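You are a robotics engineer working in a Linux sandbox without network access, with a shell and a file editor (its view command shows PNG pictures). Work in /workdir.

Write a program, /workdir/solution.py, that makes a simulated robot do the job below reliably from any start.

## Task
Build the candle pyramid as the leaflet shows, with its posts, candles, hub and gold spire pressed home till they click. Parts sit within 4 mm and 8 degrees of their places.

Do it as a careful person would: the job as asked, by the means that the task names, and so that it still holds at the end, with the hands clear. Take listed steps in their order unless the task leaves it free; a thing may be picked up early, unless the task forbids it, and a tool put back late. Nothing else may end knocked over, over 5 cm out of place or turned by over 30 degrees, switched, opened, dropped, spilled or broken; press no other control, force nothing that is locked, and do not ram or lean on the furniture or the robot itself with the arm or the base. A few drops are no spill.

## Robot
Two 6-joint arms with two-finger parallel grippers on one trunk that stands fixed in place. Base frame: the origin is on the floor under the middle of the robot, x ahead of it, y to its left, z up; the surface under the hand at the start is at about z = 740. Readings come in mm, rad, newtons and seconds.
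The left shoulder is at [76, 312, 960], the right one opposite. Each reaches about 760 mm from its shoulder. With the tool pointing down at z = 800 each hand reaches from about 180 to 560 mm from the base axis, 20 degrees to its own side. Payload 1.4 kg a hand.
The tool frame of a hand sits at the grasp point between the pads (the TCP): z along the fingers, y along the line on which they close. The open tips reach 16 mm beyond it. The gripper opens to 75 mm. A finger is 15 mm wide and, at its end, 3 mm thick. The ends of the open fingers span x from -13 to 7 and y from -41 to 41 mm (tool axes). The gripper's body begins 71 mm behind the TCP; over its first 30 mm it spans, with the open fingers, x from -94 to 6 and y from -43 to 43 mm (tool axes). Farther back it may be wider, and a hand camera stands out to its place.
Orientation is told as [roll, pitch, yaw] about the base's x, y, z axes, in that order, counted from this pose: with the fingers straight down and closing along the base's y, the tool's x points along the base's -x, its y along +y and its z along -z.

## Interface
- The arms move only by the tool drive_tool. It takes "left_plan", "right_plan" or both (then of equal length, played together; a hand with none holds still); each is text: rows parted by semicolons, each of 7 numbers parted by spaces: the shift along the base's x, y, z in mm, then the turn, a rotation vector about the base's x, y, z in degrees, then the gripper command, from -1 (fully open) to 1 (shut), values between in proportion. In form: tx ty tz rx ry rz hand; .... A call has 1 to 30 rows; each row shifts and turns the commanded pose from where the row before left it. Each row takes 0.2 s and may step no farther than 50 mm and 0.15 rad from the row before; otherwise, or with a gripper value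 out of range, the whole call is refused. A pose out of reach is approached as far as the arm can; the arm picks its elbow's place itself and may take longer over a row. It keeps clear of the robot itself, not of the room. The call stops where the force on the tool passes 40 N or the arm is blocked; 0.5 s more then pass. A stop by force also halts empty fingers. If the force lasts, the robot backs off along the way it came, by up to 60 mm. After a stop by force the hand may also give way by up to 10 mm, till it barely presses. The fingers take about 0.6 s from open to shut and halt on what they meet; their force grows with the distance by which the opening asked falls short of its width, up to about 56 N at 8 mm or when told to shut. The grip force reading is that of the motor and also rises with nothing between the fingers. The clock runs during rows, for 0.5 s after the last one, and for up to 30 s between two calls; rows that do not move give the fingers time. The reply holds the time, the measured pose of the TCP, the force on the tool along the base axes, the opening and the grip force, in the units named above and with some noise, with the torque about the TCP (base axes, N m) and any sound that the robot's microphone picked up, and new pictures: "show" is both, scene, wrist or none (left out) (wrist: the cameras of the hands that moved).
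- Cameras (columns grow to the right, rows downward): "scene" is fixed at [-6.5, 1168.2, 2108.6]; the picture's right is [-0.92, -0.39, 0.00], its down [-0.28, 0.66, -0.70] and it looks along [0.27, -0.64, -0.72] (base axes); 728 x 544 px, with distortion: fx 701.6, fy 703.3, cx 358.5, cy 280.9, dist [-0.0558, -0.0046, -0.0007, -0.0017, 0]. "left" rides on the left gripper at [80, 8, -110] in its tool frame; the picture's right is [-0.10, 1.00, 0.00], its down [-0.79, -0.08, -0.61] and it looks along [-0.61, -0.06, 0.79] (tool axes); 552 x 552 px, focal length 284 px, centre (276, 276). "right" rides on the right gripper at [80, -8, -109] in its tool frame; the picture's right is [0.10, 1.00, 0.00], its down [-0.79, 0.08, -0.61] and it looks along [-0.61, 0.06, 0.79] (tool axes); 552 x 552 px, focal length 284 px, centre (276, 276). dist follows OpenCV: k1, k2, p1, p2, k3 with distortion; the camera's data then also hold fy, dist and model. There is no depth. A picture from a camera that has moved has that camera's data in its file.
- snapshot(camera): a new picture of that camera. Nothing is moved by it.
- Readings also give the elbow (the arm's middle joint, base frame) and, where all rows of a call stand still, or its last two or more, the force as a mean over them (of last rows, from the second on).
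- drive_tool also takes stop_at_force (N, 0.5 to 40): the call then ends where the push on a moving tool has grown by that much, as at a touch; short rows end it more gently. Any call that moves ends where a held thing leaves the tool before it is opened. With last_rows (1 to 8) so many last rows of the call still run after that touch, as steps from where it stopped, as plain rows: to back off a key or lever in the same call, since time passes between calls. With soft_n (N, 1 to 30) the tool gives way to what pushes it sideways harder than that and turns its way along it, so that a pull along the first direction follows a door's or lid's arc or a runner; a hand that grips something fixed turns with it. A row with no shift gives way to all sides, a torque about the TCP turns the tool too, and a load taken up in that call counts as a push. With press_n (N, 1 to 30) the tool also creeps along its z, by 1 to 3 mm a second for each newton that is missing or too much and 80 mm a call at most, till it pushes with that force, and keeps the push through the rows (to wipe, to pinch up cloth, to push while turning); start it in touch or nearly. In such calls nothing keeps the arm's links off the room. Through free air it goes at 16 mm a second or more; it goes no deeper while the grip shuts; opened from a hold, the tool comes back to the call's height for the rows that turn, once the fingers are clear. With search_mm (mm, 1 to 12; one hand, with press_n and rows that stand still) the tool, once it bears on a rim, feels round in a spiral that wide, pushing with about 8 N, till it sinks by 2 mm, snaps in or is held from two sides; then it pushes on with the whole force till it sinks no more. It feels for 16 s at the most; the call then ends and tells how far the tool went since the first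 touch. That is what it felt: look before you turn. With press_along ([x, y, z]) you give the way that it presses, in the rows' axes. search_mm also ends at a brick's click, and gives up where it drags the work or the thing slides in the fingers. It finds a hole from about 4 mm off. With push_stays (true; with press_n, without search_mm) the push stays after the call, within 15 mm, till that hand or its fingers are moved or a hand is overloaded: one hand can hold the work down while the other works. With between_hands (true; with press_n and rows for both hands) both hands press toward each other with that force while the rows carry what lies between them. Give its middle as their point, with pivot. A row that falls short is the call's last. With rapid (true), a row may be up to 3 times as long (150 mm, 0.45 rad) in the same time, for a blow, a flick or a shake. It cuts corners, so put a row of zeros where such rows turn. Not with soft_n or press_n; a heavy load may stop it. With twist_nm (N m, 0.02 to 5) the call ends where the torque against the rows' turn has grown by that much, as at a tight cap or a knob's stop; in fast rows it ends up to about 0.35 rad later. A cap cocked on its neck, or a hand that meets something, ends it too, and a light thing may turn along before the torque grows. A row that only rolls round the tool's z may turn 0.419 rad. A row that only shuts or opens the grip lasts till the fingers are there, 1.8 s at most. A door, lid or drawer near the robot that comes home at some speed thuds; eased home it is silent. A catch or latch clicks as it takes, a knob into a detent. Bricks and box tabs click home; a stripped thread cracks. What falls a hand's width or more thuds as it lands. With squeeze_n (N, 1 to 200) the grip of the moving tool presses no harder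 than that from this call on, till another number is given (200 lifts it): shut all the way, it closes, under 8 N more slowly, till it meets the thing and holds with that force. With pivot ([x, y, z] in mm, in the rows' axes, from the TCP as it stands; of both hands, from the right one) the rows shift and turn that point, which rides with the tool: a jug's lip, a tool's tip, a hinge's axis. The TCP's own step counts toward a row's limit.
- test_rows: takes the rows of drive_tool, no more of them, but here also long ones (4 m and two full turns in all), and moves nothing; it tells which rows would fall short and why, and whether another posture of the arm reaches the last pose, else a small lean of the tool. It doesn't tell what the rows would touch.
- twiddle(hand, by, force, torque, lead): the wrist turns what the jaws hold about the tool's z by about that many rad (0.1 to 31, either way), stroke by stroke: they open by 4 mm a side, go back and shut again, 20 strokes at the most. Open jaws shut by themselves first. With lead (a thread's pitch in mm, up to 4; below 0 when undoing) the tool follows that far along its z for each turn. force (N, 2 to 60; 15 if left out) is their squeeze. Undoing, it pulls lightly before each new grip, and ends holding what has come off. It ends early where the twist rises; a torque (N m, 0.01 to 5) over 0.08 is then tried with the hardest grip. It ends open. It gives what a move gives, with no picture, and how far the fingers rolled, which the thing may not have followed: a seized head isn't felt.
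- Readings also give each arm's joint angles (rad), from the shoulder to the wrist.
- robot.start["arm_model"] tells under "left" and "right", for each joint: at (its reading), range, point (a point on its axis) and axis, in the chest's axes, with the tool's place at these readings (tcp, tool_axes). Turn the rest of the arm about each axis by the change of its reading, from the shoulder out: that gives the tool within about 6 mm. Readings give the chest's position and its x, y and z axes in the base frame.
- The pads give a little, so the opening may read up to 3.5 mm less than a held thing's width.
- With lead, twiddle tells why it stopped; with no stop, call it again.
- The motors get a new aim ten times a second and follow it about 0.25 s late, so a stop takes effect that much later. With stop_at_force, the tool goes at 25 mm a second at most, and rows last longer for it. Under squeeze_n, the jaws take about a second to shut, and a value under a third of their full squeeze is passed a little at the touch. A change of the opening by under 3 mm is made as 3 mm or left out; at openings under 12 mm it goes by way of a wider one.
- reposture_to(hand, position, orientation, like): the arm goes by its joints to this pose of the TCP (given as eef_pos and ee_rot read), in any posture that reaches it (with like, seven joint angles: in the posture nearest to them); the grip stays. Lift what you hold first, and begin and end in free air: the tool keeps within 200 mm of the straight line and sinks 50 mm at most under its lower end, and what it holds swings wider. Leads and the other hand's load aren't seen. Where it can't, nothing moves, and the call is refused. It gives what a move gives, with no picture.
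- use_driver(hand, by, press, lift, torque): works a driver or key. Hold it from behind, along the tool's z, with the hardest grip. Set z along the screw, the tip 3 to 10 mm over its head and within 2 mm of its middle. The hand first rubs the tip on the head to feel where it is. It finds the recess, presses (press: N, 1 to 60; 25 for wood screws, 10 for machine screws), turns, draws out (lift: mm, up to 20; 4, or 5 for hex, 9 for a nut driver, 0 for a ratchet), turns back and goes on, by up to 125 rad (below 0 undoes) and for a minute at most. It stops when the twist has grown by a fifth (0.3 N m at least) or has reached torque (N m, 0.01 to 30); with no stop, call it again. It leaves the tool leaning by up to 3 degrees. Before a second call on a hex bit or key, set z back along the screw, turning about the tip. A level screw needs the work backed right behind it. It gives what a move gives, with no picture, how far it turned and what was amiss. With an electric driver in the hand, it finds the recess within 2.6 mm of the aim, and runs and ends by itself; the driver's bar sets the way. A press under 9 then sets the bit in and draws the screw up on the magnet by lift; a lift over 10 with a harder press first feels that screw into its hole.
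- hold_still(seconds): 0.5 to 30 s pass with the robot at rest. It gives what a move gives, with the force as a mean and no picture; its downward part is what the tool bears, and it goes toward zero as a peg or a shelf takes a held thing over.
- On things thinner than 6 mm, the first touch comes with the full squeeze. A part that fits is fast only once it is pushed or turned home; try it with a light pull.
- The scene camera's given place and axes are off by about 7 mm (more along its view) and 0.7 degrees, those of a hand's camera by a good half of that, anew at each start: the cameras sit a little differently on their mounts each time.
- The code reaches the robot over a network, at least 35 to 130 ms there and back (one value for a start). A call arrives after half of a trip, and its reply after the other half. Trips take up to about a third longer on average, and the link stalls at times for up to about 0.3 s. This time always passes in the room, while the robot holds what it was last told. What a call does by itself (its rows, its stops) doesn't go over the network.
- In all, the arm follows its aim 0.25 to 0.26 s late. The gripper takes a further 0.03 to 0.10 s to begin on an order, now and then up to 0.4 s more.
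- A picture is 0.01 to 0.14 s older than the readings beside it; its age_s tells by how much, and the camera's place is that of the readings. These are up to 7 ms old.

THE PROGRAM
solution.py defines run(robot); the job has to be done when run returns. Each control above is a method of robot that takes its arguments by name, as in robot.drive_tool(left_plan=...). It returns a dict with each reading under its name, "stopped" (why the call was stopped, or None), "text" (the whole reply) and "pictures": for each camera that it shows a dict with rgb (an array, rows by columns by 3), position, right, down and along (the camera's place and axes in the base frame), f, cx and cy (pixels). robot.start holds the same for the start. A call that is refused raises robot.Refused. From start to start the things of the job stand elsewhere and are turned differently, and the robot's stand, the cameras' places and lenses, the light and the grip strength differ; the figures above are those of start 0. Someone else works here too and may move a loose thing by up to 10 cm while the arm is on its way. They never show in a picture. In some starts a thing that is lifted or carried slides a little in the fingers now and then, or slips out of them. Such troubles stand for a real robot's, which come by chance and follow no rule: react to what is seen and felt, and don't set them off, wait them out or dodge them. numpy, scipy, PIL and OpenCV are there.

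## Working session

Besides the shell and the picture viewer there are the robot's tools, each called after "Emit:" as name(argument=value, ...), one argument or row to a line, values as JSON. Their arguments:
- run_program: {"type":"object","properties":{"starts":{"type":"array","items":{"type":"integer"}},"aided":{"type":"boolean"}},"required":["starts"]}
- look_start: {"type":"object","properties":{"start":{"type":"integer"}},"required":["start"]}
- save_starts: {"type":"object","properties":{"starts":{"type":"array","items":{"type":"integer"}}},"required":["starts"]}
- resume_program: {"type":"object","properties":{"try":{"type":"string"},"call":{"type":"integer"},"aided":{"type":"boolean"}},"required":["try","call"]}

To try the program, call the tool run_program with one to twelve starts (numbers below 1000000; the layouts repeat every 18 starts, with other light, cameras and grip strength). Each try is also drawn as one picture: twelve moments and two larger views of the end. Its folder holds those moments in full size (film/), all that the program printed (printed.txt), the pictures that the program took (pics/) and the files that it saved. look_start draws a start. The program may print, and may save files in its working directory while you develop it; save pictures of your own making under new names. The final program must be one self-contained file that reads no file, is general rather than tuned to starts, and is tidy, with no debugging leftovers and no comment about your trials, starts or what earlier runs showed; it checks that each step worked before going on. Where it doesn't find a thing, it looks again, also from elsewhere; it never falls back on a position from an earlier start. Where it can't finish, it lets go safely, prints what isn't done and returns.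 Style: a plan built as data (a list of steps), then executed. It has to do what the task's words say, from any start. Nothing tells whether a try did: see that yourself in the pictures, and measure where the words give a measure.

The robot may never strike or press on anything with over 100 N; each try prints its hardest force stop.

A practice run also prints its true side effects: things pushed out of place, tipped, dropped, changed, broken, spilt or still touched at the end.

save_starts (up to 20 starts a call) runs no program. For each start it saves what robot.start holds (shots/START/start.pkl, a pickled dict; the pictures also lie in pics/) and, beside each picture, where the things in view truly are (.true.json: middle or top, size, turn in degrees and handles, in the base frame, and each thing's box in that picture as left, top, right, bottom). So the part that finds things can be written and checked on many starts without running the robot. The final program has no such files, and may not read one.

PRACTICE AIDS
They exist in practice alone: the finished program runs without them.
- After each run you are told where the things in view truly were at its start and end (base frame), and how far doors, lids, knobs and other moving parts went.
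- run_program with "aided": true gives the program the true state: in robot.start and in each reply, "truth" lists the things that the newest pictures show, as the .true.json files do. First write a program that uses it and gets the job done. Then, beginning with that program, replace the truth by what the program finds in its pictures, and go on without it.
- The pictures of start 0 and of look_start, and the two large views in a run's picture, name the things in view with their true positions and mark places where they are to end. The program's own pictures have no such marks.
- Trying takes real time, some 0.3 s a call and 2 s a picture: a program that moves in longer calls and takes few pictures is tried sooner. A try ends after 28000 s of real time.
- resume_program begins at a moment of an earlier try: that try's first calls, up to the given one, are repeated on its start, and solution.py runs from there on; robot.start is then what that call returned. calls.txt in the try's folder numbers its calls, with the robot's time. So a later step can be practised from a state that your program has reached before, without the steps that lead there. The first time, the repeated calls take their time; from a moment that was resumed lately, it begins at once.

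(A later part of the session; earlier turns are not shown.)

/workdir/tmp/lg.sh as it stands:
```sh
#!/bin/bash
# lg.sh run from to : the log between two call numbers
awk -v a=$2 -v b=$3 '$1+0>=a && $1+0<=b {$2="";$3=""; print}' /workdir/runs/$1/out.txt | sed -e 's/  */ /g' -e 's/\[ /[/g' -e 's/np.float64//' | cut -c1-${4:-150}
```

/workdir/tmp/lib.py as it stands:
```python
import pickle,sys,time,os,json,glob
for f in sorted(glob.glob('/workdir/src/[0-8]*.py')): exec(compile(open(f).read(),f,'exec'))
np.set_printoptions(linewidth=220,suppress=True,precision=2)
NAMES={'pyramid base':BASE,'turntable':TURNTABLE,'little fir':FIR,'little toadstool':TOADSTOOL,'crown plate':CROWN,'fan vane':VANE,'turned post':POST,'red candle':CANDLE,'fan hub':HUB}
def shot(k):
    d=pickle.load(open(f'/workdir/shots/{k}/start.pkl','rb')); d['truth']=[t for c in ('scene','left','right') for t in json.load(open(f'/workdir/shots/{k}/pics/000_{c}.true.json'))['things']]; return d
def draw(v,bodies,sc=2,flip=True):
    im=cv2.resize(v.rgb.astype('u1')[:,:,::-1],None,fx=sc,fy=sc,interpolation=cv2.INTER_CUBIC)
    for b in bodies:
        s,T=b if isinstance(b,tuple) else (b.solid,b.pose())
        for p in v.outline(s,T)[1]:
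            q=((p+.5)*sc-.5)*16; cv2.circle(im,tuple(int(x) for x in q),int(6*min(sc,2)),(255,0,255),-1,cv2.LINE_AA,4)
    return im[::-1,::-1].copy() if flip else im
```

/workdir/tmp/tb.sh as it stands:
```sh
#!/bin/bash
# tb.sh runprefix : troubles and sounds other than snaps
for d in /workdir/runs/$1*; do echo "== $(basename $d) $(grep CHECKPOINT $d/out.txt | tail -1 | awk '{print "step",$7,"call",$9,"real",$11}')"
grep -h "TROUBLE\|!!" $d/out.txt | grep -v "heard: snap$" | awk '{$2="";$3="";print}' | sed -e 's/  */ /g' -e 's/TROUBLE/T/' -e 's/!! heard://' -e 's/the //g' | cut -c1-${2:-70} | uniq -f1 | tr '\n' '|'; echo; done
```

Emit:
run_program(
  starts=[200,201,202,203,204,205,206,207,208,209,210,211],
)

```text
start 200: the program ran to its end; ended at 1061 s after 668 calls; force stops 0; side effects: none; picture: runs/030_start200/film.png
truly, at the start (base frame, mm): pyramid base middle [492.0, -67.0, 772.0], turned -79.0 degrees; turntable middle [525.0, 136.0, 821.0], turned -64.0 degrees; little fir middle [456.0, 335.0, 767.0], turned -94.0 degrees; little fir middle [509.0, 276.0, 767.0], turned -64.0 degrees; little toadstool middle [306.0, 146.0, 760.0], turned -76.0 degrees; crown plate middle [546.0, -291.0, 745.0], turned -84.0 degrees; fan vane middle [402.0, -269.0, 766.0], turned -6.0 degrees; fan vane middle [398.0, -315.0, 766.0], turned -6.0 degrees; fan vane middle [393.0, -361.0, 766.0], turned -6.0 degrees; fan vane middle [388.0, -407.0, 766.0], turned -6.0 degrees; fan vane middle [384.0, -452.0, 766.0], turned -6.0 degrees; fan vane middle [379.0, -498.0, 766.0], turned -6.0 degrees; turned post middle [672.0, 350.0, 821.0], turned -115.0 degrees; red candle middle [617.0, 375.0, 781.0], turned -115.0 degrees; turned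 post middle [649.0, 300.0, 821.0], turned -115.0 degrees; red candle middle [594.0, 325.0, 781.0], turned -115.0 degrees
truly, at the end (base frame, mm): pyramid base middle [493.0, -68.0, 772.0], turned -79.0 degrees; turntable middle [493.0, -69.0, 844.0], turned -78.0 degrees; little fir middle [503.0, -39.0, 798.0], turned 152.0 degrees; little fir middle [514.0, -91.0, 798.0], turned 62.0 degrees; little toadstool middle [463.0, -74.0, 791.0], turned -25.0 degrees; crown plate middle [510.0, -65.0, 890.0], turned -79.0 degrees; fan vane middle [482.0, -10.0, 939.0], turned 101.0 degrees; fan vane middle [447.0, -107.0, 939.0], turned -141.0 degrees; fan vane middle [436.0, -49.0, 939.0], turned 161.0 degrees; fan vane middle [504.0, -127.0, 939.0], turned -79.0 degrees; fan vane middle [549.0, -88.0, 939.0], turned -19.0 degrees; fan vane middle [538.0, -29.0, 939.0], turned 41.0 degrees; turned post middle [450.0, -18.0, 824.0], turned -160.0 degrees; red candle middle [407.0, -85.0, 797.0], turned -170.0 degrees; turned post middle [558.0, -56.0, 824.0], turned 172.0 degrees; red candle middle [522.0, 15.0, 797.0], turned -160.0 degrees
fit the crown plate: the right arm stopped short

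start 201: the program ran to its end; ended at 397 s after 160 calls; force stops 0; side effects: none; picture: runs/030_start201/film.png
truly, at the start (base frame, mm): pyramid base middle [458.0, -18.0, 772.0], turned -89.0 degrees; turntable middle [550.0, 150.0, 821.0], turned -90.0 degrees; little fir middle [363.0, 290.0, 767.0], turned -83.0 degrees; little fir middle [278.0, 149.0, 767.0], turned -90.0 degrees; little toadstool middle [395.0, 187.0, 760.0], turned -107.0 degrees; crown plate middle [616.0, -296.0, 745.0], turned -120.0 degrees; fan vane middle [383.0, -267.0, 766.0], turned 0.0 degrees; fan vane middle [383.0, -313.0, 766.0], turned 0.0 degrees; fan vane middle [383.0, -359.0, 766.0], turned 0.0 degrees; fan vane middle [383.0, -405.0, 766.0], turned 0.0 degrees; fan vane middle [383.0, -451.0, 766.0], turned 0.0 degrees; fan vane middle [383.0, -497.0, 766.0], turned 0.0 degrees; turned post middle [517.0, 361.0, 821.0], turned -83.0 degrees; red candle middle [457.0, 354.0, 781.0], turned -83.0 degrees; turned post middle [523.0, 306.0, 821.0], turned -83.0 degrees; red candle middle [464.0, 299.0, 781.0], turned -83.0 degrees
truly, at the end (base frame, mm): pyramid base middle [458.0, -18.0, 772.0], turned -89.0 degrees; turntable middle [458.0, -18.0, 844.0], turned -167.0 degrees; little fir middle [488.0, -27.0, 798.0], turned 109.0 degrees; little fir middle [400.0, -61.0, 770.0], turned -6.0 degrees; little toadstool middle [451.0, 12.0, 791.0], turned -162.0 degrees; crown plate middle [616.0, -296.0, 745.0], turned -120.0 degrees; fan vane middle [383.0, -267.0, 766.0], turned 0.0 degrees; fan vane middle [383.0, -313.0, 766.0], turned 0.0 degrees; fan vane middle [383.0, -359.0, 766.0], turned 0.0 degrees; fan vane middle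 [383.0, -405.0, 766.0], turned 0.0 degrees; fan vane middle [383.0, -451.0, 766.0], turned 0.0 degrees; fan vane middle [383.0, -497.0, 766.0], turned 0.0 degrees; turned post middle [517.0, 361.0, 821.0], turned -83.0 degrees; turned post middle [523.0, 306.0, 821.0], turned -83.0 degrees; red candle middle [464.0, 299.0, 781.0], turned -83.0 degrees; turned post middle [530.0, 252.0, 821.0], turned -83.0 degrees
fit the fir: the right arm stopped short
fit the fir: no hand can bring the fir to its seat
fit the fir: no hand can bring the fir to its seat
fit the fir: no hand can bring the fir to its seat
fit the fir: no hand can bring the fir to its seat
GAVE UP at 4

start 202: the program ran to its end; ended at 1325 s after 795 calls; force stops 0; side effects: none; picture: runs/030_start202/film.png
truly, at the start (base frame, mm): pyramid base middle [501.0, -47.0, 772.0], turned -89.0 degrees; turntable middle [534.0, 152.0, 821.0], turned -97.0 degrees; little fir middle [398.0, 311.0, 767.0], turned -80.0 degrees; little fir middle [312.0, 99.0, 767.0], turned -100.0 degrees; little toadstool middle [353.0, 157.0, 760.0], turned -73.0 degrees; crown plate middle [568.0, -264.0, 745.0], turned -99.0 degrees; fan vane middle [418.0, -204.0, 766.0], turned -8.0 degrees; fan vane middle [411.0, -250.0, 766.0], turned -8.0 degrees; fan vane middle [404.0, -295.0, 766.0], turned -8.0 degrees; fan vane middle [397.0, -341.0, 766.0], turned -8.0 degrees; fan vane middle [391.0, -386.0, 766.0], turned -8.0 degrees; fan vane middle [384.0, -432.0, 766.0], turned -8.0 degrees; turned post middle [525.0, 401.0, 821.0], turned -91.0 degrees; red candle middle [465.0, 402.0, 781.0], turned -91.0 degrees; turned post middle [524.0, 346.0, 821.0], turned -91.0 degrees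; red candle middle [464.0, 347.0, 781.0], turned -91.0 degrees
truly, at the end (base frame, mm): pyramid base middle [503.0, -47.0, 772.0], turned -88.0 degrees; turntable middle [503.0, -46.0, 844.0], turned -87.0 degrees; little fir middle [517.0, -19.0, 798.0], turned 160.0 degrees; little fir middle [520.0, -73.0, 798.0], turned 71.0 degrees; little toadstool middle [472.0, -48.0, 791.0], turned -44.0 degrees; crown plate middle [496.0, -61.0, 891.0], turned 152.0 degrees; fan vane middle [452.0, -15.0, 939.0], turned 149.0 degrees; fan vane middle [505.0, 13.0, 939.0], turned 89.0 degrees; fan vane middle [450.0, -74.0, 939.0], turned -153.0 degrees; fan vane middle [556.0, -18.0, 939.0], turned 29.0 degrees; fan vane middle [554.0, -78.0, 939.0], turned -31.0 degrees; fan vane middle [501.0, -106.0, 939.0], turned -91.0 degrees; turned post middle [468.0, 9.0, 825.0], turned -142.0 degrees; red candle middle [550.0, -121.0, 797.0], turned -158.0 degrees; turned post middle [570.0, -44.0, 824.0], turned -167.0 degrees; red candle middle [545.0, 31.0, 797.0], turned -148.0 degrees
fit the post: the fingers do not get round the post
fit the crown plate: the crown plate does not show where it should
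fit the vane: the vane is not home
fit the vane: the vane lay badly in the fingers
fit the vane: the vane lay badly in the fingers
fit the vane: the vane is not home
fit the vane: the vane is not home

start 203: the program ran to its end; ended at 77 s after 48 calls; force stops 0; side effects: py turntable is still touched; picture: runs/030_start203/film.png
truly, at the start (base frame, mm): pyramid base middle [459.0, -37.0, 772.0], turned -103.0 degrees; turntable middle [630.0, 160.0, 821.0], turned -88.0 degrees; little fir middle [383.0, 341.0, 767.0], turned -55.0 degrees; little fir middle [514.0, 185.0, 767.0], turned -84.0 degrees; little toadstool middle [428.0, 159.0, 760.0], turned -84.0 degrees; crown plate middle [519.0, -269.0, 745.0], turned -75.0 degrees; fan vane middle [316.0, -207.0, 766.0], turned 5.0 degrees; fan vane middle [321.0, -253.0, 766.0], turned 5.0 degrees; fan vane middle [325.0, -299.0, 766.0], turned 5.0 degrees; fan vane middle [329.0, -345.0, 766.0], turned 5.0 degrees; fan vane middle [334.0, -391.0, 766.0], turned 5.0 degrees; fan vane middle [338.0, -437.0, 766.0], turned 5.0 degrees; turned post middle [505.0, 377.0, 821.0], turned -80.0 degrees; red candle middle [446.0, 367.0, 781.0], turned -80.0 degrees; turned post middle [514.0, 323.0, 821.0], turned -80.0 degrees; red candle middle [455.0, 313.0, 781.0], turned -80.0 degrees
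truly, at the end (base frame, mm): pyramid base middle [459.0, -37.0, 772.0], turned -103.0 degrees; turntable middle [460.0, -37.0, 885.0], turned -123.0 degrees; little fir middle [383.0, 341.0, 767.0], turned -55.0 degrees; little fir middle [514.0, 185.0, 767.0], turned -84.0 degrees; little toadstool middle [428.0, 159.0, 760.0], turned -84.0 degrees; crown plate middle [519.0, -269.0, 745.0], turned -75.0 degrees; fan vane middle [316.0, -207.0, 766.0], turned 5.0 degrees; fan vane middle [321.0, -253.0, 766.0], turned 5.0 degrees; fan vane middle [325.0, -299.0, 766.0], turned 5.0 degrees; fan vane middle [329.0, -345.0, 766.0], turned 5.0 degrees; fan vane middle [334.0, -391.0, 766.0], turned 5.0 degrees; fan vane middle [338.0, -437.0, 766.0], turned 5.0 degrees; turned post middle [505.0, 377.0, 821.0], turned -80.0 degrees; red candle middle [446.0, 367.0, 781.0], turned -80.0 degrees; turned post middle [514.0, 323.0, 821.0], turned -80.0 degrees; red candle middle [455.0, 313.0, 781.0], turned -80.0 degrees
fit the turntable: the turntable does not show where it should
fit the turntable: the turntable does not show where it should
fit the turntable: the turntable does not show where it should
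fit the turntable: the turntable does not show where it should
fit the turntable: the turntable does not show where it should
GAVE UP at 1

start 204: the program ran to its end; ended at 995 s after 625 calls; force stops 0; side effects: none; picture: runs/030_start204/film.png
truly, at the start (base frame, mm): pyramid base middle [468.0, -52.0, 772.0], turned -94.0 degrees; turntable middle [548.0, 168.0, 821.0], turned -90.0 degrees; little fir middle [475.0, 330.0, 767.0], turned -91.0 degrees; little fir middle [431.0, 268.0, 767.0], turned -90.0 degrees; little toadstool middle [443.0, 168.0, 760.0], turned -125.0 degrees; crown plate middle [556.0, -275.0, 745.0], turned -81.0 degrees; fan vane middle [385.0, -200.0, 766.0], turned 2.0 degrees; fan vane middle [386.0, -246.0, 766.0], turned 2.0 degrees; fan vane middle [388.0, -292.0, 766.0], turned 2.0 degrees; fan vane middle [390.0, -338.0, 766.0], turned 2.0 degrees; fan vane middle [392.0, -384.0, 766.0], turned 2.0 degrees; fan vane middle [394.0, -430.0, 766.0], turned 2.0 degrees; turned post middle [636.0, 382.0, 821.0], turned -92.0 degrees; red candle middle [576.0, 384.0, 781.0], turned -92.0 degrees; turned post middle [634.0, 327.0, 821.0], turned -92.0 degrees; red candle middle [574.0, 329.0, 781.0], turned -92.0 degrees
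truly, at the end (base frame, mm): pyramid base middle [468.0, -52.0, 772.0], turned -94.0 degrees; turntable middle [468.0, -52.0, 844.0], turned -94.0 degrees; little fir middle [485.0, -25.0, 798.0], turned 154.0 degrees; little fir middle [482.0, -79.0, 798.0], turned 30.0 degrees; little toadstool middle [437.0, -49.0, 791.0], turned -115.0 degrees; crown plate middle [485.0, -52.0, 890.0], turned -94.0 degrees; fan vane middle [414.0, -77.0, 939.0], turned -155.0 degrees; fan vane middle [465.0, -111.0, 939.0], turned -93.0 degrees; fan vane middle [518.0, -84.0, 939.0], turned -33.0 degrees; fan vane middle [418.0, -19.0, 939.0], turned 147.0 degrees; fan vane middle [521.0, -24.0, 939.0], turned 27.0 degrees; fan vane middle [471.0, 8.0, 939.0], turned 87.0 degrees; turned post middle [439.0, 8.0, 824.0], turned -139.0 degrees; red candle middle [517.0, 21.0, 797.0], turned -155.0 degrees; turned post middle [431.0, -106.0, 824.0], turned -119.0 degrees; red candle middle [380.0, -45.0, 797.0], turned -150.0 degrees
fit the turntable: the turntable does not show where it should

start 205: the program ran to its end; ended at 1140 s after 702 calls; force stops 0; side effects: none; picture: runs/030_start205/film.png
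truly, at the start (base frame, mm): pyramid base middle [462.0, -38.0, 772.0], turned -80.0 degrees; turntable middle [553.0, 147.0, 821.0], turned -89.0 degrees; little fir middle [365.0, 340.0, 767.0], turned -68.0 degrees; little fir middle [477.0, 161.0, 767.0], turned -97.0 degrees; little toadstool middle [323.0, 168.0, 760.0], turned -91.0 degrees; crown plate middle [534.0, -271.0, 745.0], turned -75.0 degrees; fan vane middle [390.0, -247.0, 766.0], turned -4.0 degrees; fan vane middle [386.0, -293.0, 766.0], turned -4.0 degrees; fan vane middle [382.0, -339.0, 766.0], turned -4.0 degrees; fan vane middle [379.0, -385.0, 766.0], turned -4.0 degrees; fan vane middle [375.0, -431.0, 766.0], turned -4.0 degrees; fan vane middle [372.0, -476.0, 766.0], turned -4.0 degrees; turned post middle [540.0, 377.0, 821.0], turned -58.0 degrees; red candle middle [489.0, 345.0, 781.0], turned -58.0 degrees; turned post middle [569.0, 331.0, 821.0], turned -58.0 degrees; red candle middle [519.0, 299.0, 781.0], turned -58.0 degrees
truly, at the end (base frame, mm): pyramid base middle [462.0, -38.0, 772.0], turned -80.0 degrees; turntable middle [462.0, -38.0, 844.0], turned -79.0 degrees; little fir middle [482.0, -61.0, 798.0], turned 54.0 degrees; little fir middle [472.0, -8.0, 798.0], turned 171.0 degrees; little toadstool middle [432.0, -44.0, 791.0], turned -41.0 degrees; crown plate middle [479.0, -35.0, 890.0], turned -80.0 degrees; fan vane middle [451.0, 21.0, 939.0], turned 101.0 degrees; fan vane middle [405.0, -18.0, 939.0], turned 161.0 degrees; fan vane middle [416.0, -76.0, 939.0], turned -141.0 degrees; fan vane middle [473.0, -97.0, 939.0], turned -79.0 degrees; fan vane middle [518.0, -58.0, 939.0], turned -19.0 degrees; fan vane middle [507.0, 1.0, 939.0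], turned 41.0 degrees; turned post middle [440.0, -100.0, 824.0], turned -90.0 degrees; red candle middle [376.0, -53.0, 797.0], turned -115.0 degrees; turned post middle [527.0, -26.0, 824.0], turned -135.0 degrees; red candle middle [519.0, -105.0, 797.0], turned -103.0 degrees

start 206: the program ran to its end; ended at 983 s after 618 calls; force stops 0; side effects: none; picture: runs/030_start206/film.png
truly, at the start (base frame, mm): pyramid base middle [476.0, -102.0, 772.0], turned -77.0 degrees; turntable middle [607.0, 95.0, 821.0], turned -77.0 degrees; little fir middle [432.0, 292.0, 767.0], turned -94.0 degrees; little fir middle [389.0, 166.0, 767.0], turned -106.0 degrees; little toadstool middle [412.0, 62.0, 760.0], turned -81.0 degrees; crown plate middle [647.0, -337.0, 745.0], turned -88.0 degrees; fan vane middle [387.0, -275.0, 766.0], turned 11.0 degrees; fan vane middle [395.0, -321.0, 766.0], turned 11.0 degrees; fan vane middle [404.0, -366.0, 766.0], turned 11.0 degrees; fan vane middle [414.0, -411.0, 766.0], turned 11.0 degrees; fan vane middle [423.0, -456.0, 766.0], turned 11.0 degrees; fan vane middle [432.0, -501.0, 766.0], turned 11.0 degrees; turned post middle [550.0, 362.0, 821.0], turned -64.0 degrees; red candle middle [496.0, 336.0, 781.0], turned -64.0 degrees; turned post middle [574.0, 312.0, 821.0], turned -64.0 degrees; red candle middle [520.0, 286.0, 781.0], turned -64.0 degrees
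truly, at the end (base frame, mm): pyramid base middle [476.0, -102.0, 772.0], turned -77.0 degrees; turntable middle [476.0, -102.0, 844.0], turned -79.0 degrees; little fir middle [486.0, -72.0, 798.0], turned 156.0 degrees; little fir middle [496.0, -125.0, 798.0], turned 45.0 degrees; little toadstool middle [446.0, -107.0, 791.0], turned -51.0 degrees; crown plate middle [493.0, -97.0, 890.0], turned -77.0 degrees; fan vane middle [419.0, -82.0, 939.0], turned 160.0 degrees; fan vane middle [465.0, -43.0, 939.0], turned 100.0 degrees; fan vane middle [430.0, -141.0, 939.0], turned -140.0 degrees; fan vane middle [487.0, -161.0, 939.0], turned -80.0 degrees; fan vane middle [532.0, -122.0, 939.0], turned -20.0 degrees; fan vane middle [521.0, -63.0, 939.0], turned 40.0 degrees; turned post middle [456.0, -165.0, 824.0], turned -93.0 degrees; red candle middle [535.0, -166.0, 797.0], turned -108.0 degrees; turned post middle [540.0, -87.0, 824.0], turned -138.0 degrees; red candle middle [502.0, -18.0, 797.0], turned -97.0 degrees

start 207: the program ran to its end; ended at 1121 s after 679 calls; force stops 0; side effects: py vane3 is still touched; picture: runs/030_start207/film.png
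truly, at the start (base frame, mm): pyramid base middle [466.0, -29.0, 772.0], turned -89.0 degrees; turntable middle [652.0, 139.0, 821.0], turned -87.0 degrees; little fir middle [353.0, 330.0, 767.0], turned -91.0 degrees; little fir middle [492.0, 177.0, 767.0], turned -76.0 degrees; little toadstool middle [415.0, 173.0, 760.0], turned -115.0 degrees; crown plate middle [540.0, -258.0, 745.0], turned -96.0 degrees; fan vane middle [344.0, -220.0, 766.0], turned 8.0 degrees; fan vane middle [350.0, -265.0, 766.0], turned 8.0 degrees; fan vane middle [356.0, -311.0, 766.0], turned 8.0 degrees; fan vane middle [363.0, -356.0, 766.0], turned 8.0 degrees; fan vane middle [369.0, -402.0, 766.0], turned 8.0 degrees; fan vane middle [375.0, -448.0, 766.0], turned 8.0 degrees; turned post middle [631.0, 377.0, 821.0], turned -67.0 degrees; red candle middle [576.0, 353.0, 781.0], turned -67.0 degrees; turned post middle [653.0, 326.0, 821.0], turned -67.0 degrees; red candle middle [598.0, 303.0, 781.0], turned -67.0 degrees
truly, at the end (base frame, mm): pyramid base middle [466.0, -29.0, 772.0], turned -89.0 degrees; turntable middle [465.0, -29.0, 844.0], turned 0.0 degrees; little fir middle [492.0, -13.0, 798.0], turned 143.0 degrees; little fir middle [438.0, -14.0, 798.0], turned -86.0 degrees; little toadstool middle [465.0, -60.0, 791.0], turned -23.0 degrees; crown plate middle [483.0, -30.0, 890.0], turned -89.0 degrees; fan vane middle [526.0, -30.0, 939.0], turned -1.0 degrees; fan vane middle [393.0, -255.0, 766.0], turned 8.0 degrees; fan vane middle [496.0, 22.0, 938.0], turned 59.0 degrees; fan vane middle [437.0, -82.0, 939.0], turned -117.0 degrees; fan vane middle [495.0, -82.0, 939.0], turned -61.0 degrees; fan vane middle [406.0, -29.0, 939.0], turned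 179.0 degrees; turned post middle [433.0, -87.0, 824.0], turned -95.0 degrees; red candle middle [510.0, -105.0, 797.0], turned -112.0 degrees; turned post middle [532.0, -29.0, 824.0], turned -149.0 degrees; red candle middle [378.0, -30.0, 797.0], turned -109.0 degrees
fit the toadstool: the toadstool has been moved
fit the vane: the vane lay badly in the fingers
fit the vane: the right arm does not reach
fit the vane: the vane does not show where it should
fit the vane: the vane does not show where it should
fit the vane: the vane does not show where it should
fit the vane: the vane does not show where it should
fit the vane: the vane does not show where it should
GAVE UP at 19

start 208: the program ran to its end; ended at 1145 s after 673 calls; force stops 0; side effects: none; picture: runs/030_start208/film.png
truly, at the start (base frame, mm): pyramid base middle [514.0, -42.0, 772.0], turned -108.0 degrees; turntable middle [576.0, 173.0, 821.0], turned -91.0 degrees; little fir middle [308.0, 252.0, 767.0], turned -120.0 degrees; little fir middle [485.0, 151.0, 767.0], turned -67.0 degrees; little toadstool middle [318.0, 116.0, 760.0], turned -88.0 degrees; crown plate middle [610.0, -311.0, 745.0], turned -93.0 degrees; fan vane middle [412.0, -227.0, 766.0], turned -10.0 degrees; fan vane middle [404.0, -273.0, 766.0], turned -10.0 degrees; fan vane middle [395.0, -318.0, 766.0], turned -10.0 degrees; fan vane middle [387.0, -363.0, 766.0], turned -10.0 degrees; fan vane middle [379.0, -408.0, 766.0], turned -10.0 degrees; fan vane middle [371.0, -454.0, 766.0], turned -10.0 degrees; turned post middle [500.0, 380.0, 821.0], turned -86.0 degrees; red candle middle [440.0, 376.0, 781.0], turned -86.0 degrees; turned post middle [503.0, 325.0, 821.0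], turned -86.0 degrees; red candle middle [444.0, 321.0, 781.0], turned -86.0 degrees
truly, at the end (base frame, mm): pyramid base middle [516.0, -43.0, 772.0], turned -108.0 degrees; turntable middle [516.0, -43.0, 844.0], turned -108.0 degrees; little fir middle [522.0, -73.0, 798.0], turned -96.0 degrees; little fir middle [539.0, -22.0, 798.0], turned 169.0 degrees; little toadstool middle [486.0, -33.0, 791.0], turned -43.0 degrees; crown plate middle [513.0, -27.0, 890.0], turned 12.0 degrees; fan vane middle [535.0, 14.0, 939.0], turned 72.0 degrees; fan vane middle [476.0, 2.0, 939.0], turned 131.0 degrees; fan vane middle [457.0, -53.0, 939.0], turned -170.0 degrees; fan vane middle [555.0, -88.0, 939.0], turned -49.0 degrees; fan vane middle [497.0, -100.0, 939.0], turned -108.0 degrees; fan vane middle [574.0, -31.0, 939.0], turned 11.0 degrees; turned post middle [579.0, -64.0, 824.0], turned -178.0 degrees; red candle middle [582.0, 15.0, 797.0], turned -164.0 degrees; turned post middle [467.0, -87.0, 824.0], turned -134.0 degrees; red candle middle [432.0, -16.0, 797.0], turned -135.0 degrees
fit the crown plate: the crown plate does not show where it should

start 209: the program ran to its end; ended at 1331 s after 763 calls; force stops 0; side effects: py spire is still touched; picture: runs/030_start209/film.png
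truly, at the start (base frame, mm): pyramid base middle [501.0, -37.0, 772.0], turned -82.0 degrees; turntable middle [469.0, 172.0, 821.0], turned -99.0 degrees; little fir middle [451.0, 360.0, 767.0], turned -120.0 degrees; little fir middle [463.0, 265.0, 767.0], turned -64.0 degrees; little toadstool middle [332.0, 141.0, 760.0], turned -57.0 degrees; crown plate middle [531.0, -282.0, 745.0], turned -95.0 degrees; fan vane middle [363.0, -258.0, 766.0], turned -10.0 degrees; fan vane middle [355.0, -303.0, 766.0], turned -10.0 degrees; fan vane middle [347.0, -349.0, 766.0], turned -10.0 degrees; fan vane middle [339.0, -394.0, 766.0], turned -10.0 degrees; fan vane middle [331.0, -439.0, 766.0], turned -10.0 degrees; fan vane middle [323.0, -484.0, 766.0], turned -10.0 degrees; turned post middle [634.0, 375.0, 821.0], turned -95.0 degrees; red candle middle [574.0, 380.0, 781.0], turned -95.0 degrees; turned post middle [629.0, 320.0, 821.0], turned -95.0 degrees; red candle middle [569.0, 325.0, 781.0], turned -95.0 degrees
truly, at the end (base frame, mm): pyramid base middle [548.0, 109.0, 772.0], turned -81.0 degrees; turntable middle [512.0, 39.0, 817.0], turned -79.0 degrees; little fir middle [352.0, 61.0, 749.0], turned 38.0 degrees; little fir middle [529.0, 106.0, 769.0], turned -158.0 degrees; little toadstool middle [337.0, -10.0, 752.0], turned 134.0 degrees; crown plate middle [531.0, 60.0, 810.0], turned 99.0 degrees; fan vane middle [407.0, 79.0, 819.0], turned 101.0 degrees; fan vane middle [430.0, -38.0, 823.0], turned -78.0 degrees; fan vane middle [402.0, 52.0, 778.0], turned 117.0 degrees; fan vane middle [419.0, -17.0, 779.0], turned -86.0 degrees; fan vane middle [427.0, -8.0, 875.0], turned -74.0 degrees; fan vane middle [415.0, 54.0,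 873.0], turned 97.0 degrees; turned post middle [507.0, 160.0, 825.0], turned -173.0 degrees; red candle middle [460.0, 96.0, 797.0], turned -157.0 degrees; turned post middle [613.0, 118.0, 825.0], turned -151.0 degrees; red candle middle [602.0, 40.0, 797.0], turned -133.0 degrees
fit the vane: the vane is not home
fit the vane: the vane is not home
fit the spire: the spire is not home
fit the spire: the hub does not show where it should
fit the spire: the right arm did not get there
fit the spire: the right arm did not get there
fit the spire: the right arm did not get there
GAVE UP at 21

start 210: the program ran to its end; ended at 894 s after 527 calls; force stops 0; side effects: none; picture: runs/030_start210/film.png
truly, at the start (base frame, mm): pyramid base middle [507.0, -61.0, 772.0], turned -75.0 degrees; turntable middle [505.0, 143.0, 821.0], turned -79.0 degrees; little fir middle [306.0, 222.0, 767.0], turned -62.0 degrees; little fir middle [400.0, 108.0, 767.0], turned -107.0 degrees; little toadstool middle [287.0, 135.0, 760.0], turned -122.0 degrees; crown plate middle [555.0, -301.0, 745.0], turned -86.0 degrees; fan vane middle [401.0, -283.0, 766.0], turned -14.0 degrees; fan vane middle [389.0, -328.0, 766.0], turned -14.0 degrees; fan vane middle [377.0, -372.0, 766.0], turned -14.0 degrees; fan vane middle [366.0, -417.0, 766.0], turned -15.0 degrees; fan vane middle [354.0, -461.0, 766.0], turned -15.0 degrees; fan vane middle [343.0, -506.0, 766.0], turned -15.0 degrees; turned post middle [541.0, 360.0, 821.0], turned -83.0 degrees; red candle middle [481.0, 353.0, 781.0], turned -83.0 degrees; turned post middle [548.0, 305.0, 821.0], turned -83.0 degrees; red candle middle [488.0, 298.0, 781.0], turned -83.0 degrees
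truly, at the end (base frame, mm): pyramid base middle [507.0, -61.0, 772.0], turned -76.0 degrees; turntable middle [507.0, -61.0, 844.0], turned -146.0 degrees; little fir middle [494.0, -89.0, 798.0], turned -60.0 degrees; little fir middle [538.0, -58.0, 798.0], turned 100.0 degrees; little toadstool middle [490.0, -35.0, 791.0], turned 122.0 degrees; crown plate middle [523.0, -57.0, 890.0], turned -76.0 degrees; fan vane middle [421.0, -287.0, 766.0], turned -19.0 degrees; fan vane middle [407.0, -330.0, 766.0], turned -19.0 degrees; fan vane middle [392.0, -374.0, 766.0], turned -19.0 degrees; fan vane middle [377.0, -418.0, 766.0], turned -19.0 degrees; fan vane middle [362.0, -461.0, 766.0], turned -18.0 degrees; fan vane middle [348.0, -505.0, 766.0], turned -18.0 degrees; turned post middle [489.0, -125.0, 824.0], turned -109.0 degrees; red candle middle [531.0, 24.0, 797.0], turned -126.0 degrees; turned post middle [461.0, -14.0, 824.0], turned -120.0 degrees; red candle middle [422.0, -83.0, 797.0], turned -131.0 degrees
fit the vane: the hub does not show where it should
fit the vane: the vane lay badly in the fingers
fit the vane: the hub does not show where it should
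fit the vane: the hub does not show where it should
fit the vane: the hub does not show where it should
GAVE UP at 14

start 211: the program ran to its end; ended at 1132 s after 695 calls; force stops 0; side effects: none; picture: runs/030_start211/film.png
truly, at the start (base frame, mm): pyramid base middle [496.0, -67.0, 772.0], turned -92.0 degrees; turntable middle [574.0, 131.0, 821.0], turned -92.0 degrees; little fir middle [453.0, 284.0, 767.0], turned -64.0 degrees; little fir middle [343.0, 117.0, 767.0], turned -63.0 degrees; little toadstool middle [489.0, 110.0, 760.0], turned -85.0 degrees; crown plate middle [521.0, -282.0, 745.0], turned -101.0 degrees; fan vane middle [379.0, -232.0, 766.0], turned 2.0 degrees; fan vane middle [381.0, -279.0, 766.0], turned 2.0 degrees; fan vane middle [382.0, -324.0, 766.0], turned 2.0 degrees; fan vane middle [384.0, -370.0, 766.0], turned 2.0 degrees; fan vane middle [385.0, -416.0, 766.0], turned 2.0 degrees; fan vane middle [387.0, -462.0, 766.0], turned 2.0 degrees; turned post middle [569.0, 373.0, 821.0], turned -82.0 degrees; red candle middle [509.0, 365.0, 781.0], turned -82.0 degrees; turned post middle [577.0, 319.0, 821.0], turned -82.0 degrees; red candle middle [517.0, 310.0, 781.0], turned -82.0 degrees
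truly, at the end (base frame, mm): pyramid base middle [498.0, -69.0, 772.0], turned -93.0 degrees; turntable middle [497.0, -68.0, 844.0], turned -92.0 degrees; little fir middle [514.0, -42.0, 798.0], turned -176.0 degrees; little fir middle [512.0, -96.0, 798.0], turned 84.0 degrees; little toadstool middle [467.0, -67.0, 791.0], turned -54.0 degrees; crown plate middle [515.0, -69.0, 890.0], turned -93.0 degrees; fan vane middle [494.0, -128.0, 939.0], turned -93.0 degrees; fan vane middle [551.0, -41.0, 939.0], turned 27.0 degrees; fan vane middle [548.0, -101.0, 939.0], turned -33.0 degrees; fan vane middle [444.0, -95.0, 939.0], turned -154.0 degrees; fan vane middle [501.0, -8.0, 939.0], turned 87.0 degrees; fan vane middle [447.0, -36.0, 939.0], turned 147.0 degrees; turned post middle [462.0, -124.0, 824.0], turned -123.0 degrees; red candle middle [538.0, -147.0, 797.0], turned -134.0 degrees; turned post middle [467.0, -10.0, 824.0], turned -127.0 degrees; red candle middle [410.0, -65.0, 797.0], turned -121.0 degrees
```

```bash
cd /workdir && bash tmp/tb.sh 030 60
```

```text
== 030_start200 step 24 call 668 real 4003
202  snap / stopped in row 3 (left hand): arm was blocked; c|202 T left arm stopped short|224 !! stopped in row 3 (left hand): arm was blocked; comman|224 T left arm stopped short|225  snap / stopped in row 8 (left hand): arm was blocked; c|225 T left arm stopped short|250  snap / stopped in row 3 (left hand): arm was blocked; c|250 T left arm stopped short|390  pop / stopped in row 5 (right hand): held thing left to|390 T right arm stopped short|
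== 030_start201 step 4 call 109 real 638
142 !! stopped in row 16 (right hand): held thing left tool;|142 T right arm stopped short|154 T no hand can bring fir to its seat|
== 030_start202 step 24 call 795 real 4886
225  snap / stopped in row 2 (left hand): arm was blocked; c|225 T left arm stopped short|238 T fingers do not get round post|396  pop|398  pop, pop|402  snap / stopped in row 3 (right hand): held thing left t|402 T right arm stopped short|405 T crown plate does not show where it should|417  pop|473 T vane is not home|630 T vane lay badly in fingers|720 T vane is not home|
== 030_start203 step 1 call 20 real 142
30 T turntable does not show where it should|
== 030_start204 step 24 call 625 real 4012
22 T turntable does not show where it should|
== 030_start205 step 24 call 702 real 4332

== 030_start206 step 24 call 618 real 3793
372  pop, pop|373  snap, snap|
== 030_start207 step 19 call 634 real 3906
50 T toadstool has been moved|379  pop|440 T vane lay badly in fingers|508  pop|517 T right arm does not reach|638 T vane does not show where it should|
== 030_start208 step 24 call 673 real 4307
212 !! stopped in row 2 (left hand): arm was blocked; comman|212 T left arm stopped short|213  snap / stopped in row 8 (left hand): arm was blocked; c|213 T left arm stopped short|326 T crown plate does not show where it should|373  pop|
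== 030_start209 step 21 call 683 real 4475
219  snap / stopped in row 2 (left hand): arm was blocked; c|219 T left arm stopped short|464 T vane is not home|712  snap, pop, pop|713  pop|719 T spire is not home|735 T hub does not show where it should|740  pop|740 T right arm did not get there|
== 030_start210 step 14 call 422 real 2627
200  snap / stopped in row 4 (left hand): arm was blocked; c|200 T left arm stopped short|226  snap / stopped in row 2 (left hand): arm was blocked; c|226 T left arm stopped short|380  pop, pop|381  snap, snap|477  pop, pop, pop|488 T hub does not show where it should|511 T vane lay badly in fingers|515 T hub does not show where it should|
== 030_start211 step 24 call 695 real 4377
208  snap / stopped in row 3 (left hand): arm was blocked; c|208 T left arm stopped short|233 !! stopped in row 4 (left hand): arm was blocked; comman|233 T left arm stopped short|234  snap / stopped in row 8 (left hand): arm was blocked; c|234 T left arm stopped short|632  pop, pop|633  snap, snap|
```

```bash
cd /workdir && bash tmp/lg.sh 030_start203 20 35 170; bash tmp/lg.sh 030_start204 20 30 170 | head -24
```

```text
20 CHECKPOINT before step 1 call 20 real 142 s
20 === STEP 1 fit the turntable
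20 fit fit the turntable
20 misfit 262.37 aside -22.78 high 29.8 deg, clicks 0
20 pick left turntable <-7.3 -1.3 101.0 p44 h10>
20 reach left turntable <-7.3 -1.3 101.0 p44 h10> 26.00
21 travel left <628.2 161.5 938.0 p43 h-13> [-1.44 2.5 1.65] q3 1.12
22 look left turnta 0.85/113
23 line <628.6 161.4 855.1 p43 h-13> err [-0.71 -0.11 0.67] F [-0.4 0.2 0.9]
24 look left turnta 0.62/224
25 line <628.8 160.7 841.1 p43 h-14> err [0.55 0.4 0.49] F [1. 0.2 0.5]
26 grip 0.00 gap 10.8 F [0.92 -0.17 1.27]
27 line <629.3 161.3 904.4 p44 h-14> err [-0.11 0.31 -3.64] F [0.4 0.2 -2.3]
28 look left turnta 0.59/182 hand [64.81 -0.37 76.88]
28 seating
29 travel left <458.6 -34.0 929.2 p43 h-43> [-1.41 -1.13 1.12] q3 1.58
30 mend turntable ((0.28651266874433734), 181) <461.3 -40.1 828.0 p0 h-54>
30 TROUBLE the turntable does not show where it should
30 look left turnta 0.29/181 base 0.84/31 OFF [-0.58 -2.68 65.13] tilt 0.4 hand [64.87 -0.36 76.73]
30 recover turntable
31 relax F [-1.2 -0.2 -1.6] OFF [-0.82 -2.08 65.53] tilt 0.4
32 line <456.7 -35.7 978.6 p43 h-44> err [-0.29 -0.21 -0.14] F [-0.4 0.7 -0.9] OFF [-1.03 -2.65 115.38] tilt 0.3
32 search
32 fit fit the turntable
32 misfit 2.85 aside 115.38 high 0.4 deg, clicks 0
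32 seating
33 travel left <458.9 -34.0 929.1 p43 h-43> [-2.93 0.37 0.57] q3 1.59
34 mend turntable ((0.3008920873358206), 183) <460.0 -36.3 827.2 p0 h-53>
34 look left turnta 0.30/183 base 0.82/43 OFF [-3.78 -0.5 64.34] tilt 0.5 hand [65.16 -0.1 76.93]
34 enter 42 -1 11
20 CHECKPOINT before step 1 call 20 real 139 s
20 === STEP 1 fit the turntable
20 fit fit the turntable
20 misfit 235.02 aside -22.81 high 44.3 deg, clicks 0
20 pick left turntable <-5.4 0.0 101.7 p37 h0>
20 reach left turntable <-5.4 0.0 101.7 p37 h0> 26.00
21 travel left <543.6 167.6 938.0 p37 h0> [-1.03 -0.33 -1.25] q3 1.46
22 confirm turntable None 0 False
22 mend turntable ((0.044727132086453326), 177) <549.0 167.7 740.0 p0 h0>
22 TROUBLE the turntable does not show where it should
22 look left turnta 0.04/177 base 0.86/21
22 recover turntable
23 relax F [-0.1 0.4 0.2]
24 line <541.9 165.6 988.4 p36 h0> err [2.46 0.81 -1.87] F [-0.7 0.4 0.6]
25 travel left <459.1 180.2 945.5 p17 h-15> [-1.01 0.74 -1.69] q3 1.40
26 best_spin 0
26 best_spin 0
26 confirm turntable None 1 True <505.1 194.7 740.0 p0 h0> ((0.8337700329347119), 174)
26 mend turntable ((0.8337700329347119), 174) <505.1 194.7 740.0 p0 h0>
26 look left base 0.80/208
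26 search
26 fit fit the turntable
26 misfit 250.52 aside -22.83 high 44.2 deg, clicks 0
26 pick left turntable <-5.4 0.0 101.7 p37 h0>
```

View /workdir/runs/030_start203/v0030.jpg

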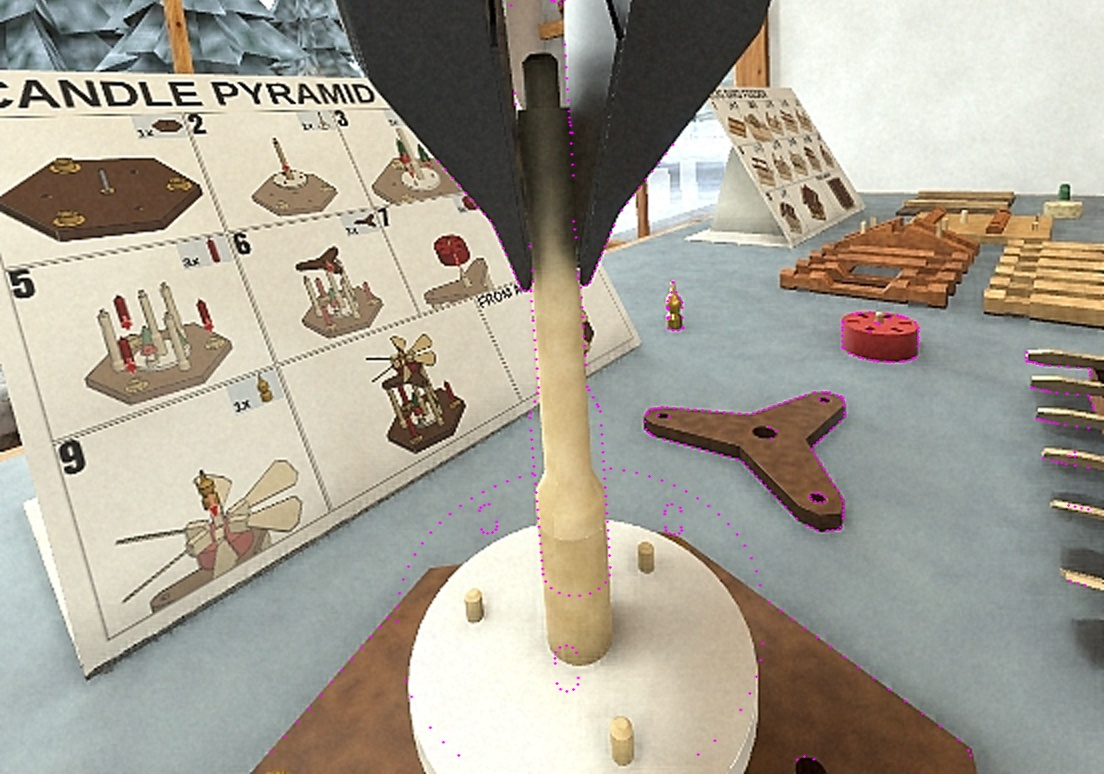

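```bash
cd /workdir && bash tmp/lg.sh 030_start201 109 156 150 | grep -v " line \|best_spin" | head -70
```

```text
109 CHECKPOINT before step 4 call 109 real 638 s
109 === STEP 4 fit the fir
109 fit fit the fir
109 misfit 263.43 aside -30.32 high 0.1 deg, clicks 0
109 aim fit the fir
109 turn_rotor -1.37 0.19
109 stroke_plan (0.49 left <-0.9 5.4 101.7 p37 h-80> turntable turntable -1.36)
109 stroke left <-0.9 5.4 101.7 p37 h-80> turntable turntable -1.36
109 reach left turntable <-0.9 5.4 101.7 p37 h-80> 26.00
110 travel left <450.6 -19.5 960.7 p37 h-1> [1.45 0.67 0.86] q3 1.17
111 look left turnta 0.84/136 base 0.83/127
113 look left turnta 0.76/181 base 0.77/149
115 grip 0.00 gap 10.8 F [0.2 -0.16 1.48]
117 relax F [1.1 -0.5 -0.3]
118 grip 18.20 gap 17.7 F [0.68 -0.36 0.21]
120 look left turnta 0.84/146 base 0.83/107
120 stroke_plan (0.57 left <-5.4 0.0 101.7 p37 h0> turntable turntable -1.38)
120 stroke left <-5.4 0.0 101.7 p37 h0> turntable turntable -1.38
120 reach left turntable <-5.4 0.0 101.7 p37 h0> 26.00
121 travel left <450.8 -19.9 960.6 p37 h1> [0.75 -0.87 -3.68] q3 1.13
122 look left turnta 0.84/157 base 0.82/122
124 look left turnta 0.72/175 base 0.79/154
126 grip 0.00 gap 10.7 F [-0.13 -0.59 1.37]
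129 relax F [0.5 -0.4 -1. ]
130 grip 18.20 gap 17.7 F [0.23 -0.05 0.11]
132 look left turnta 0.85/152 base 0.84/108
132 pick right fir <-2.5 -7.0 20.5 p44 h70>
132 reach right fir <-2.5 -7.0 20.5 p44 h70> 38.00
133 travel left <285.0 330.0 1000.0 p14 h0> [2.45 -1.09 -3.77] q3 1.95
134 travel right <272.7 141.8 830.0 p44 h70> [-0.62 0.46 3.93] q3 1.92
135 look right fir 0.85/71
137 look right fir 0.84/67
139 grip 0.00 gap 21.7 F [0.03 -1. 0.54]
141 look right fir 0.57/56 hand [10.97 0.01 18.6 ]
141 seating
142 !! stopped in row 16 (right hand): the held thing left the tool; the commanded pose is now the measured one
142 TROUBLE the right arm stopped short
142 recover None
143 relax F [-0.4 0.2 0.1] OFF [-2.76 2.02 33.21] tilt 0.2
144 grip 30 gap 30.0 F [0.25 0.06 0.08]
146 travel right <356.4 -86.6 1003.4 p17 h35> [0.56 -0.2 1.52] q3 1.42
147 look right base 0.72/202
147 confirm fir turntable 2 False
147 confirm fir None 1 False
147 confirm fir None 4 False
147 search
148 travel right <410.0 -72.0 949.0 p10 h15> [-2.26 1.53 3.6 ] q3 1.13
149 look right base 0.65/238
149 confirm fir turntable 2 False
149 confirm fir None 1 False
149 confirm fir None 4 False
150 travel right <292.7 -81.5 948.9 p10 h24> [-0.73 -1.16 -3.84] q3 1.72
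151 look right base 0.82/158
151 confirm fir turntable 2 False
151 confirm fir None 1 False
151 confirm fir None 4 False
152 travel right <285.0 -330.0 1000.0 p14 h0> [2.02 0.66 0.42] q3 1.93
153 travel left <406.6 70.3 948.3 p10 h-15> [5.41 -0.32 -1.09] q3 1.15
154 look left base 0.79/222
154 confirm fir turntable 2 False
154 confirm fir None 0 False
154 confirm fir None 4 True <427.8 -66.6 753.8 p79 h24> ((0.6352741867235535), 15)
154 fit fit the fir
154 misfit 26.52 aside -16.39 high 100.7 deg, clicks 0
154 aim fit the fir
154 turn_rotor -1.36 0.19
154 relay <432.5 -40.5 770.2 p0 h-76>
154 TROUBLE no hand can bring the fir to its seat
154 recover None
155 relax F [-1.3 0.5 0.5]
```

```bash
cd /workdir && cat tmp/zoom.py; python - <<'E'
import cv2, numpy as np
ims=[cv2.imread(f'/workdir/runs/030_start201/v{n:04d}.jpg') for n in (137,141,147,154)]
ims=[cv2.resize(i,None,fx=.6,fy=.6,interpolation=cv2.INTER_AREA) for i in ims]
cv2.imwrite('/workdir/tmp/a.jpg',np.vstack([np.hstack(ims[:2]),np.hstack(ims[2:])]))
E
bash tmp/lg.sh 030_start201 135 141 150; bash tmp/lg.sh 026_start105 102 107 150
```

```text
# zoom.py out scale half kindname file.pkl ... : zoomed crops round the foot of the held (or named) part, without and with the model
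exec(open('/workdir/tmp/lib.py').read())
out, sc, half, name = sys.argv[1], int(sys.argv[2]), int(sys.argv[3]), sys.argv[4]
KINDS = {k.name: k for k in (BASE, POST_RACK, VANE_RACK, TURNTABLE, FIR, TOADSTOOL, POST, CANDLE, CROWN, HUB, VANE, SPIRE)}
cols = []
for f in sys.argv[5:]:
    rgb, arm, cam, tool, gap, parts, truth = pickle.load(open(f, 'rb'))
    v = View(dict(rgb=rgb, f=283.8, cx=276, cy=276, position=cam[:3, 3], right=cam[:3, 0], down=cam[:3, 1], along=cam[:3, 2]))
    sol = [(KINDS[n].solid, T) for n, T, q, l in parts] + [(fi, tool @ at(0, s * gap / 2, 0)) for s, fi in zip((1, -1), FINGERS)]
    v.arrange(sol)
    n, T, q, l = min((p for p in parts if p[0] == name), key=lambda p: np.linalg.norm(p[1][:3, 3] - tool[:3, 3]))
    c = v.project(carry(T, (0, 0, 3)))[0].astype(int).clip(half, 551 - half)
    ims = [draw(v, b, sc, False)[(c[1] - half) * sc:(c[1] + half) * sc, (c[0] - half) * sc:(c[0] + half) * sc][::-1, ::-1].copy() for b in ([], sol)]
    cv2.putText(ims[0], f[-9:-4], (4, 16), 0, .55, (0, 255, 255), 1, cv2.LINE_AA); cols.append(np.vstack(ims))
cv2.imwrite(out, np.hstack(cols))
135 look right fir 0.85/71
136 line <271.6 141.5 774.5 p44 h70> err [-1.05 -1.25 0.97] F [0.3 0.3 1.1]
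137 look right fir 0.84/67
138 line <271.3 141.6 760.5 p44 h70> err [0.16 0.5 0.42] F [-0.2 -1.5 1.3]
139 grip 0.00 gap 21.7 F [0.03 -1. 0.54]
140 line <272.0 143.8 791.0 p44 h70> err [0.2 -0.05 0.18] F [0.5 0.4 -1.8]
141 look right fir 0.57/56 hand [10.97 0.01 18.6 ]
141 seating
105 grip 0.00 gap 22.0 F [0.12 0.26 0.81]
106 line <364.4 244.1 787.8 p43 h-10> err [2.55 0.01 1.65] F [0.4 0.3 -2. ]
107 look left fir 0.72/52 base 0.79/51 hand [8.03 0.19 20.27]
107 seating
```

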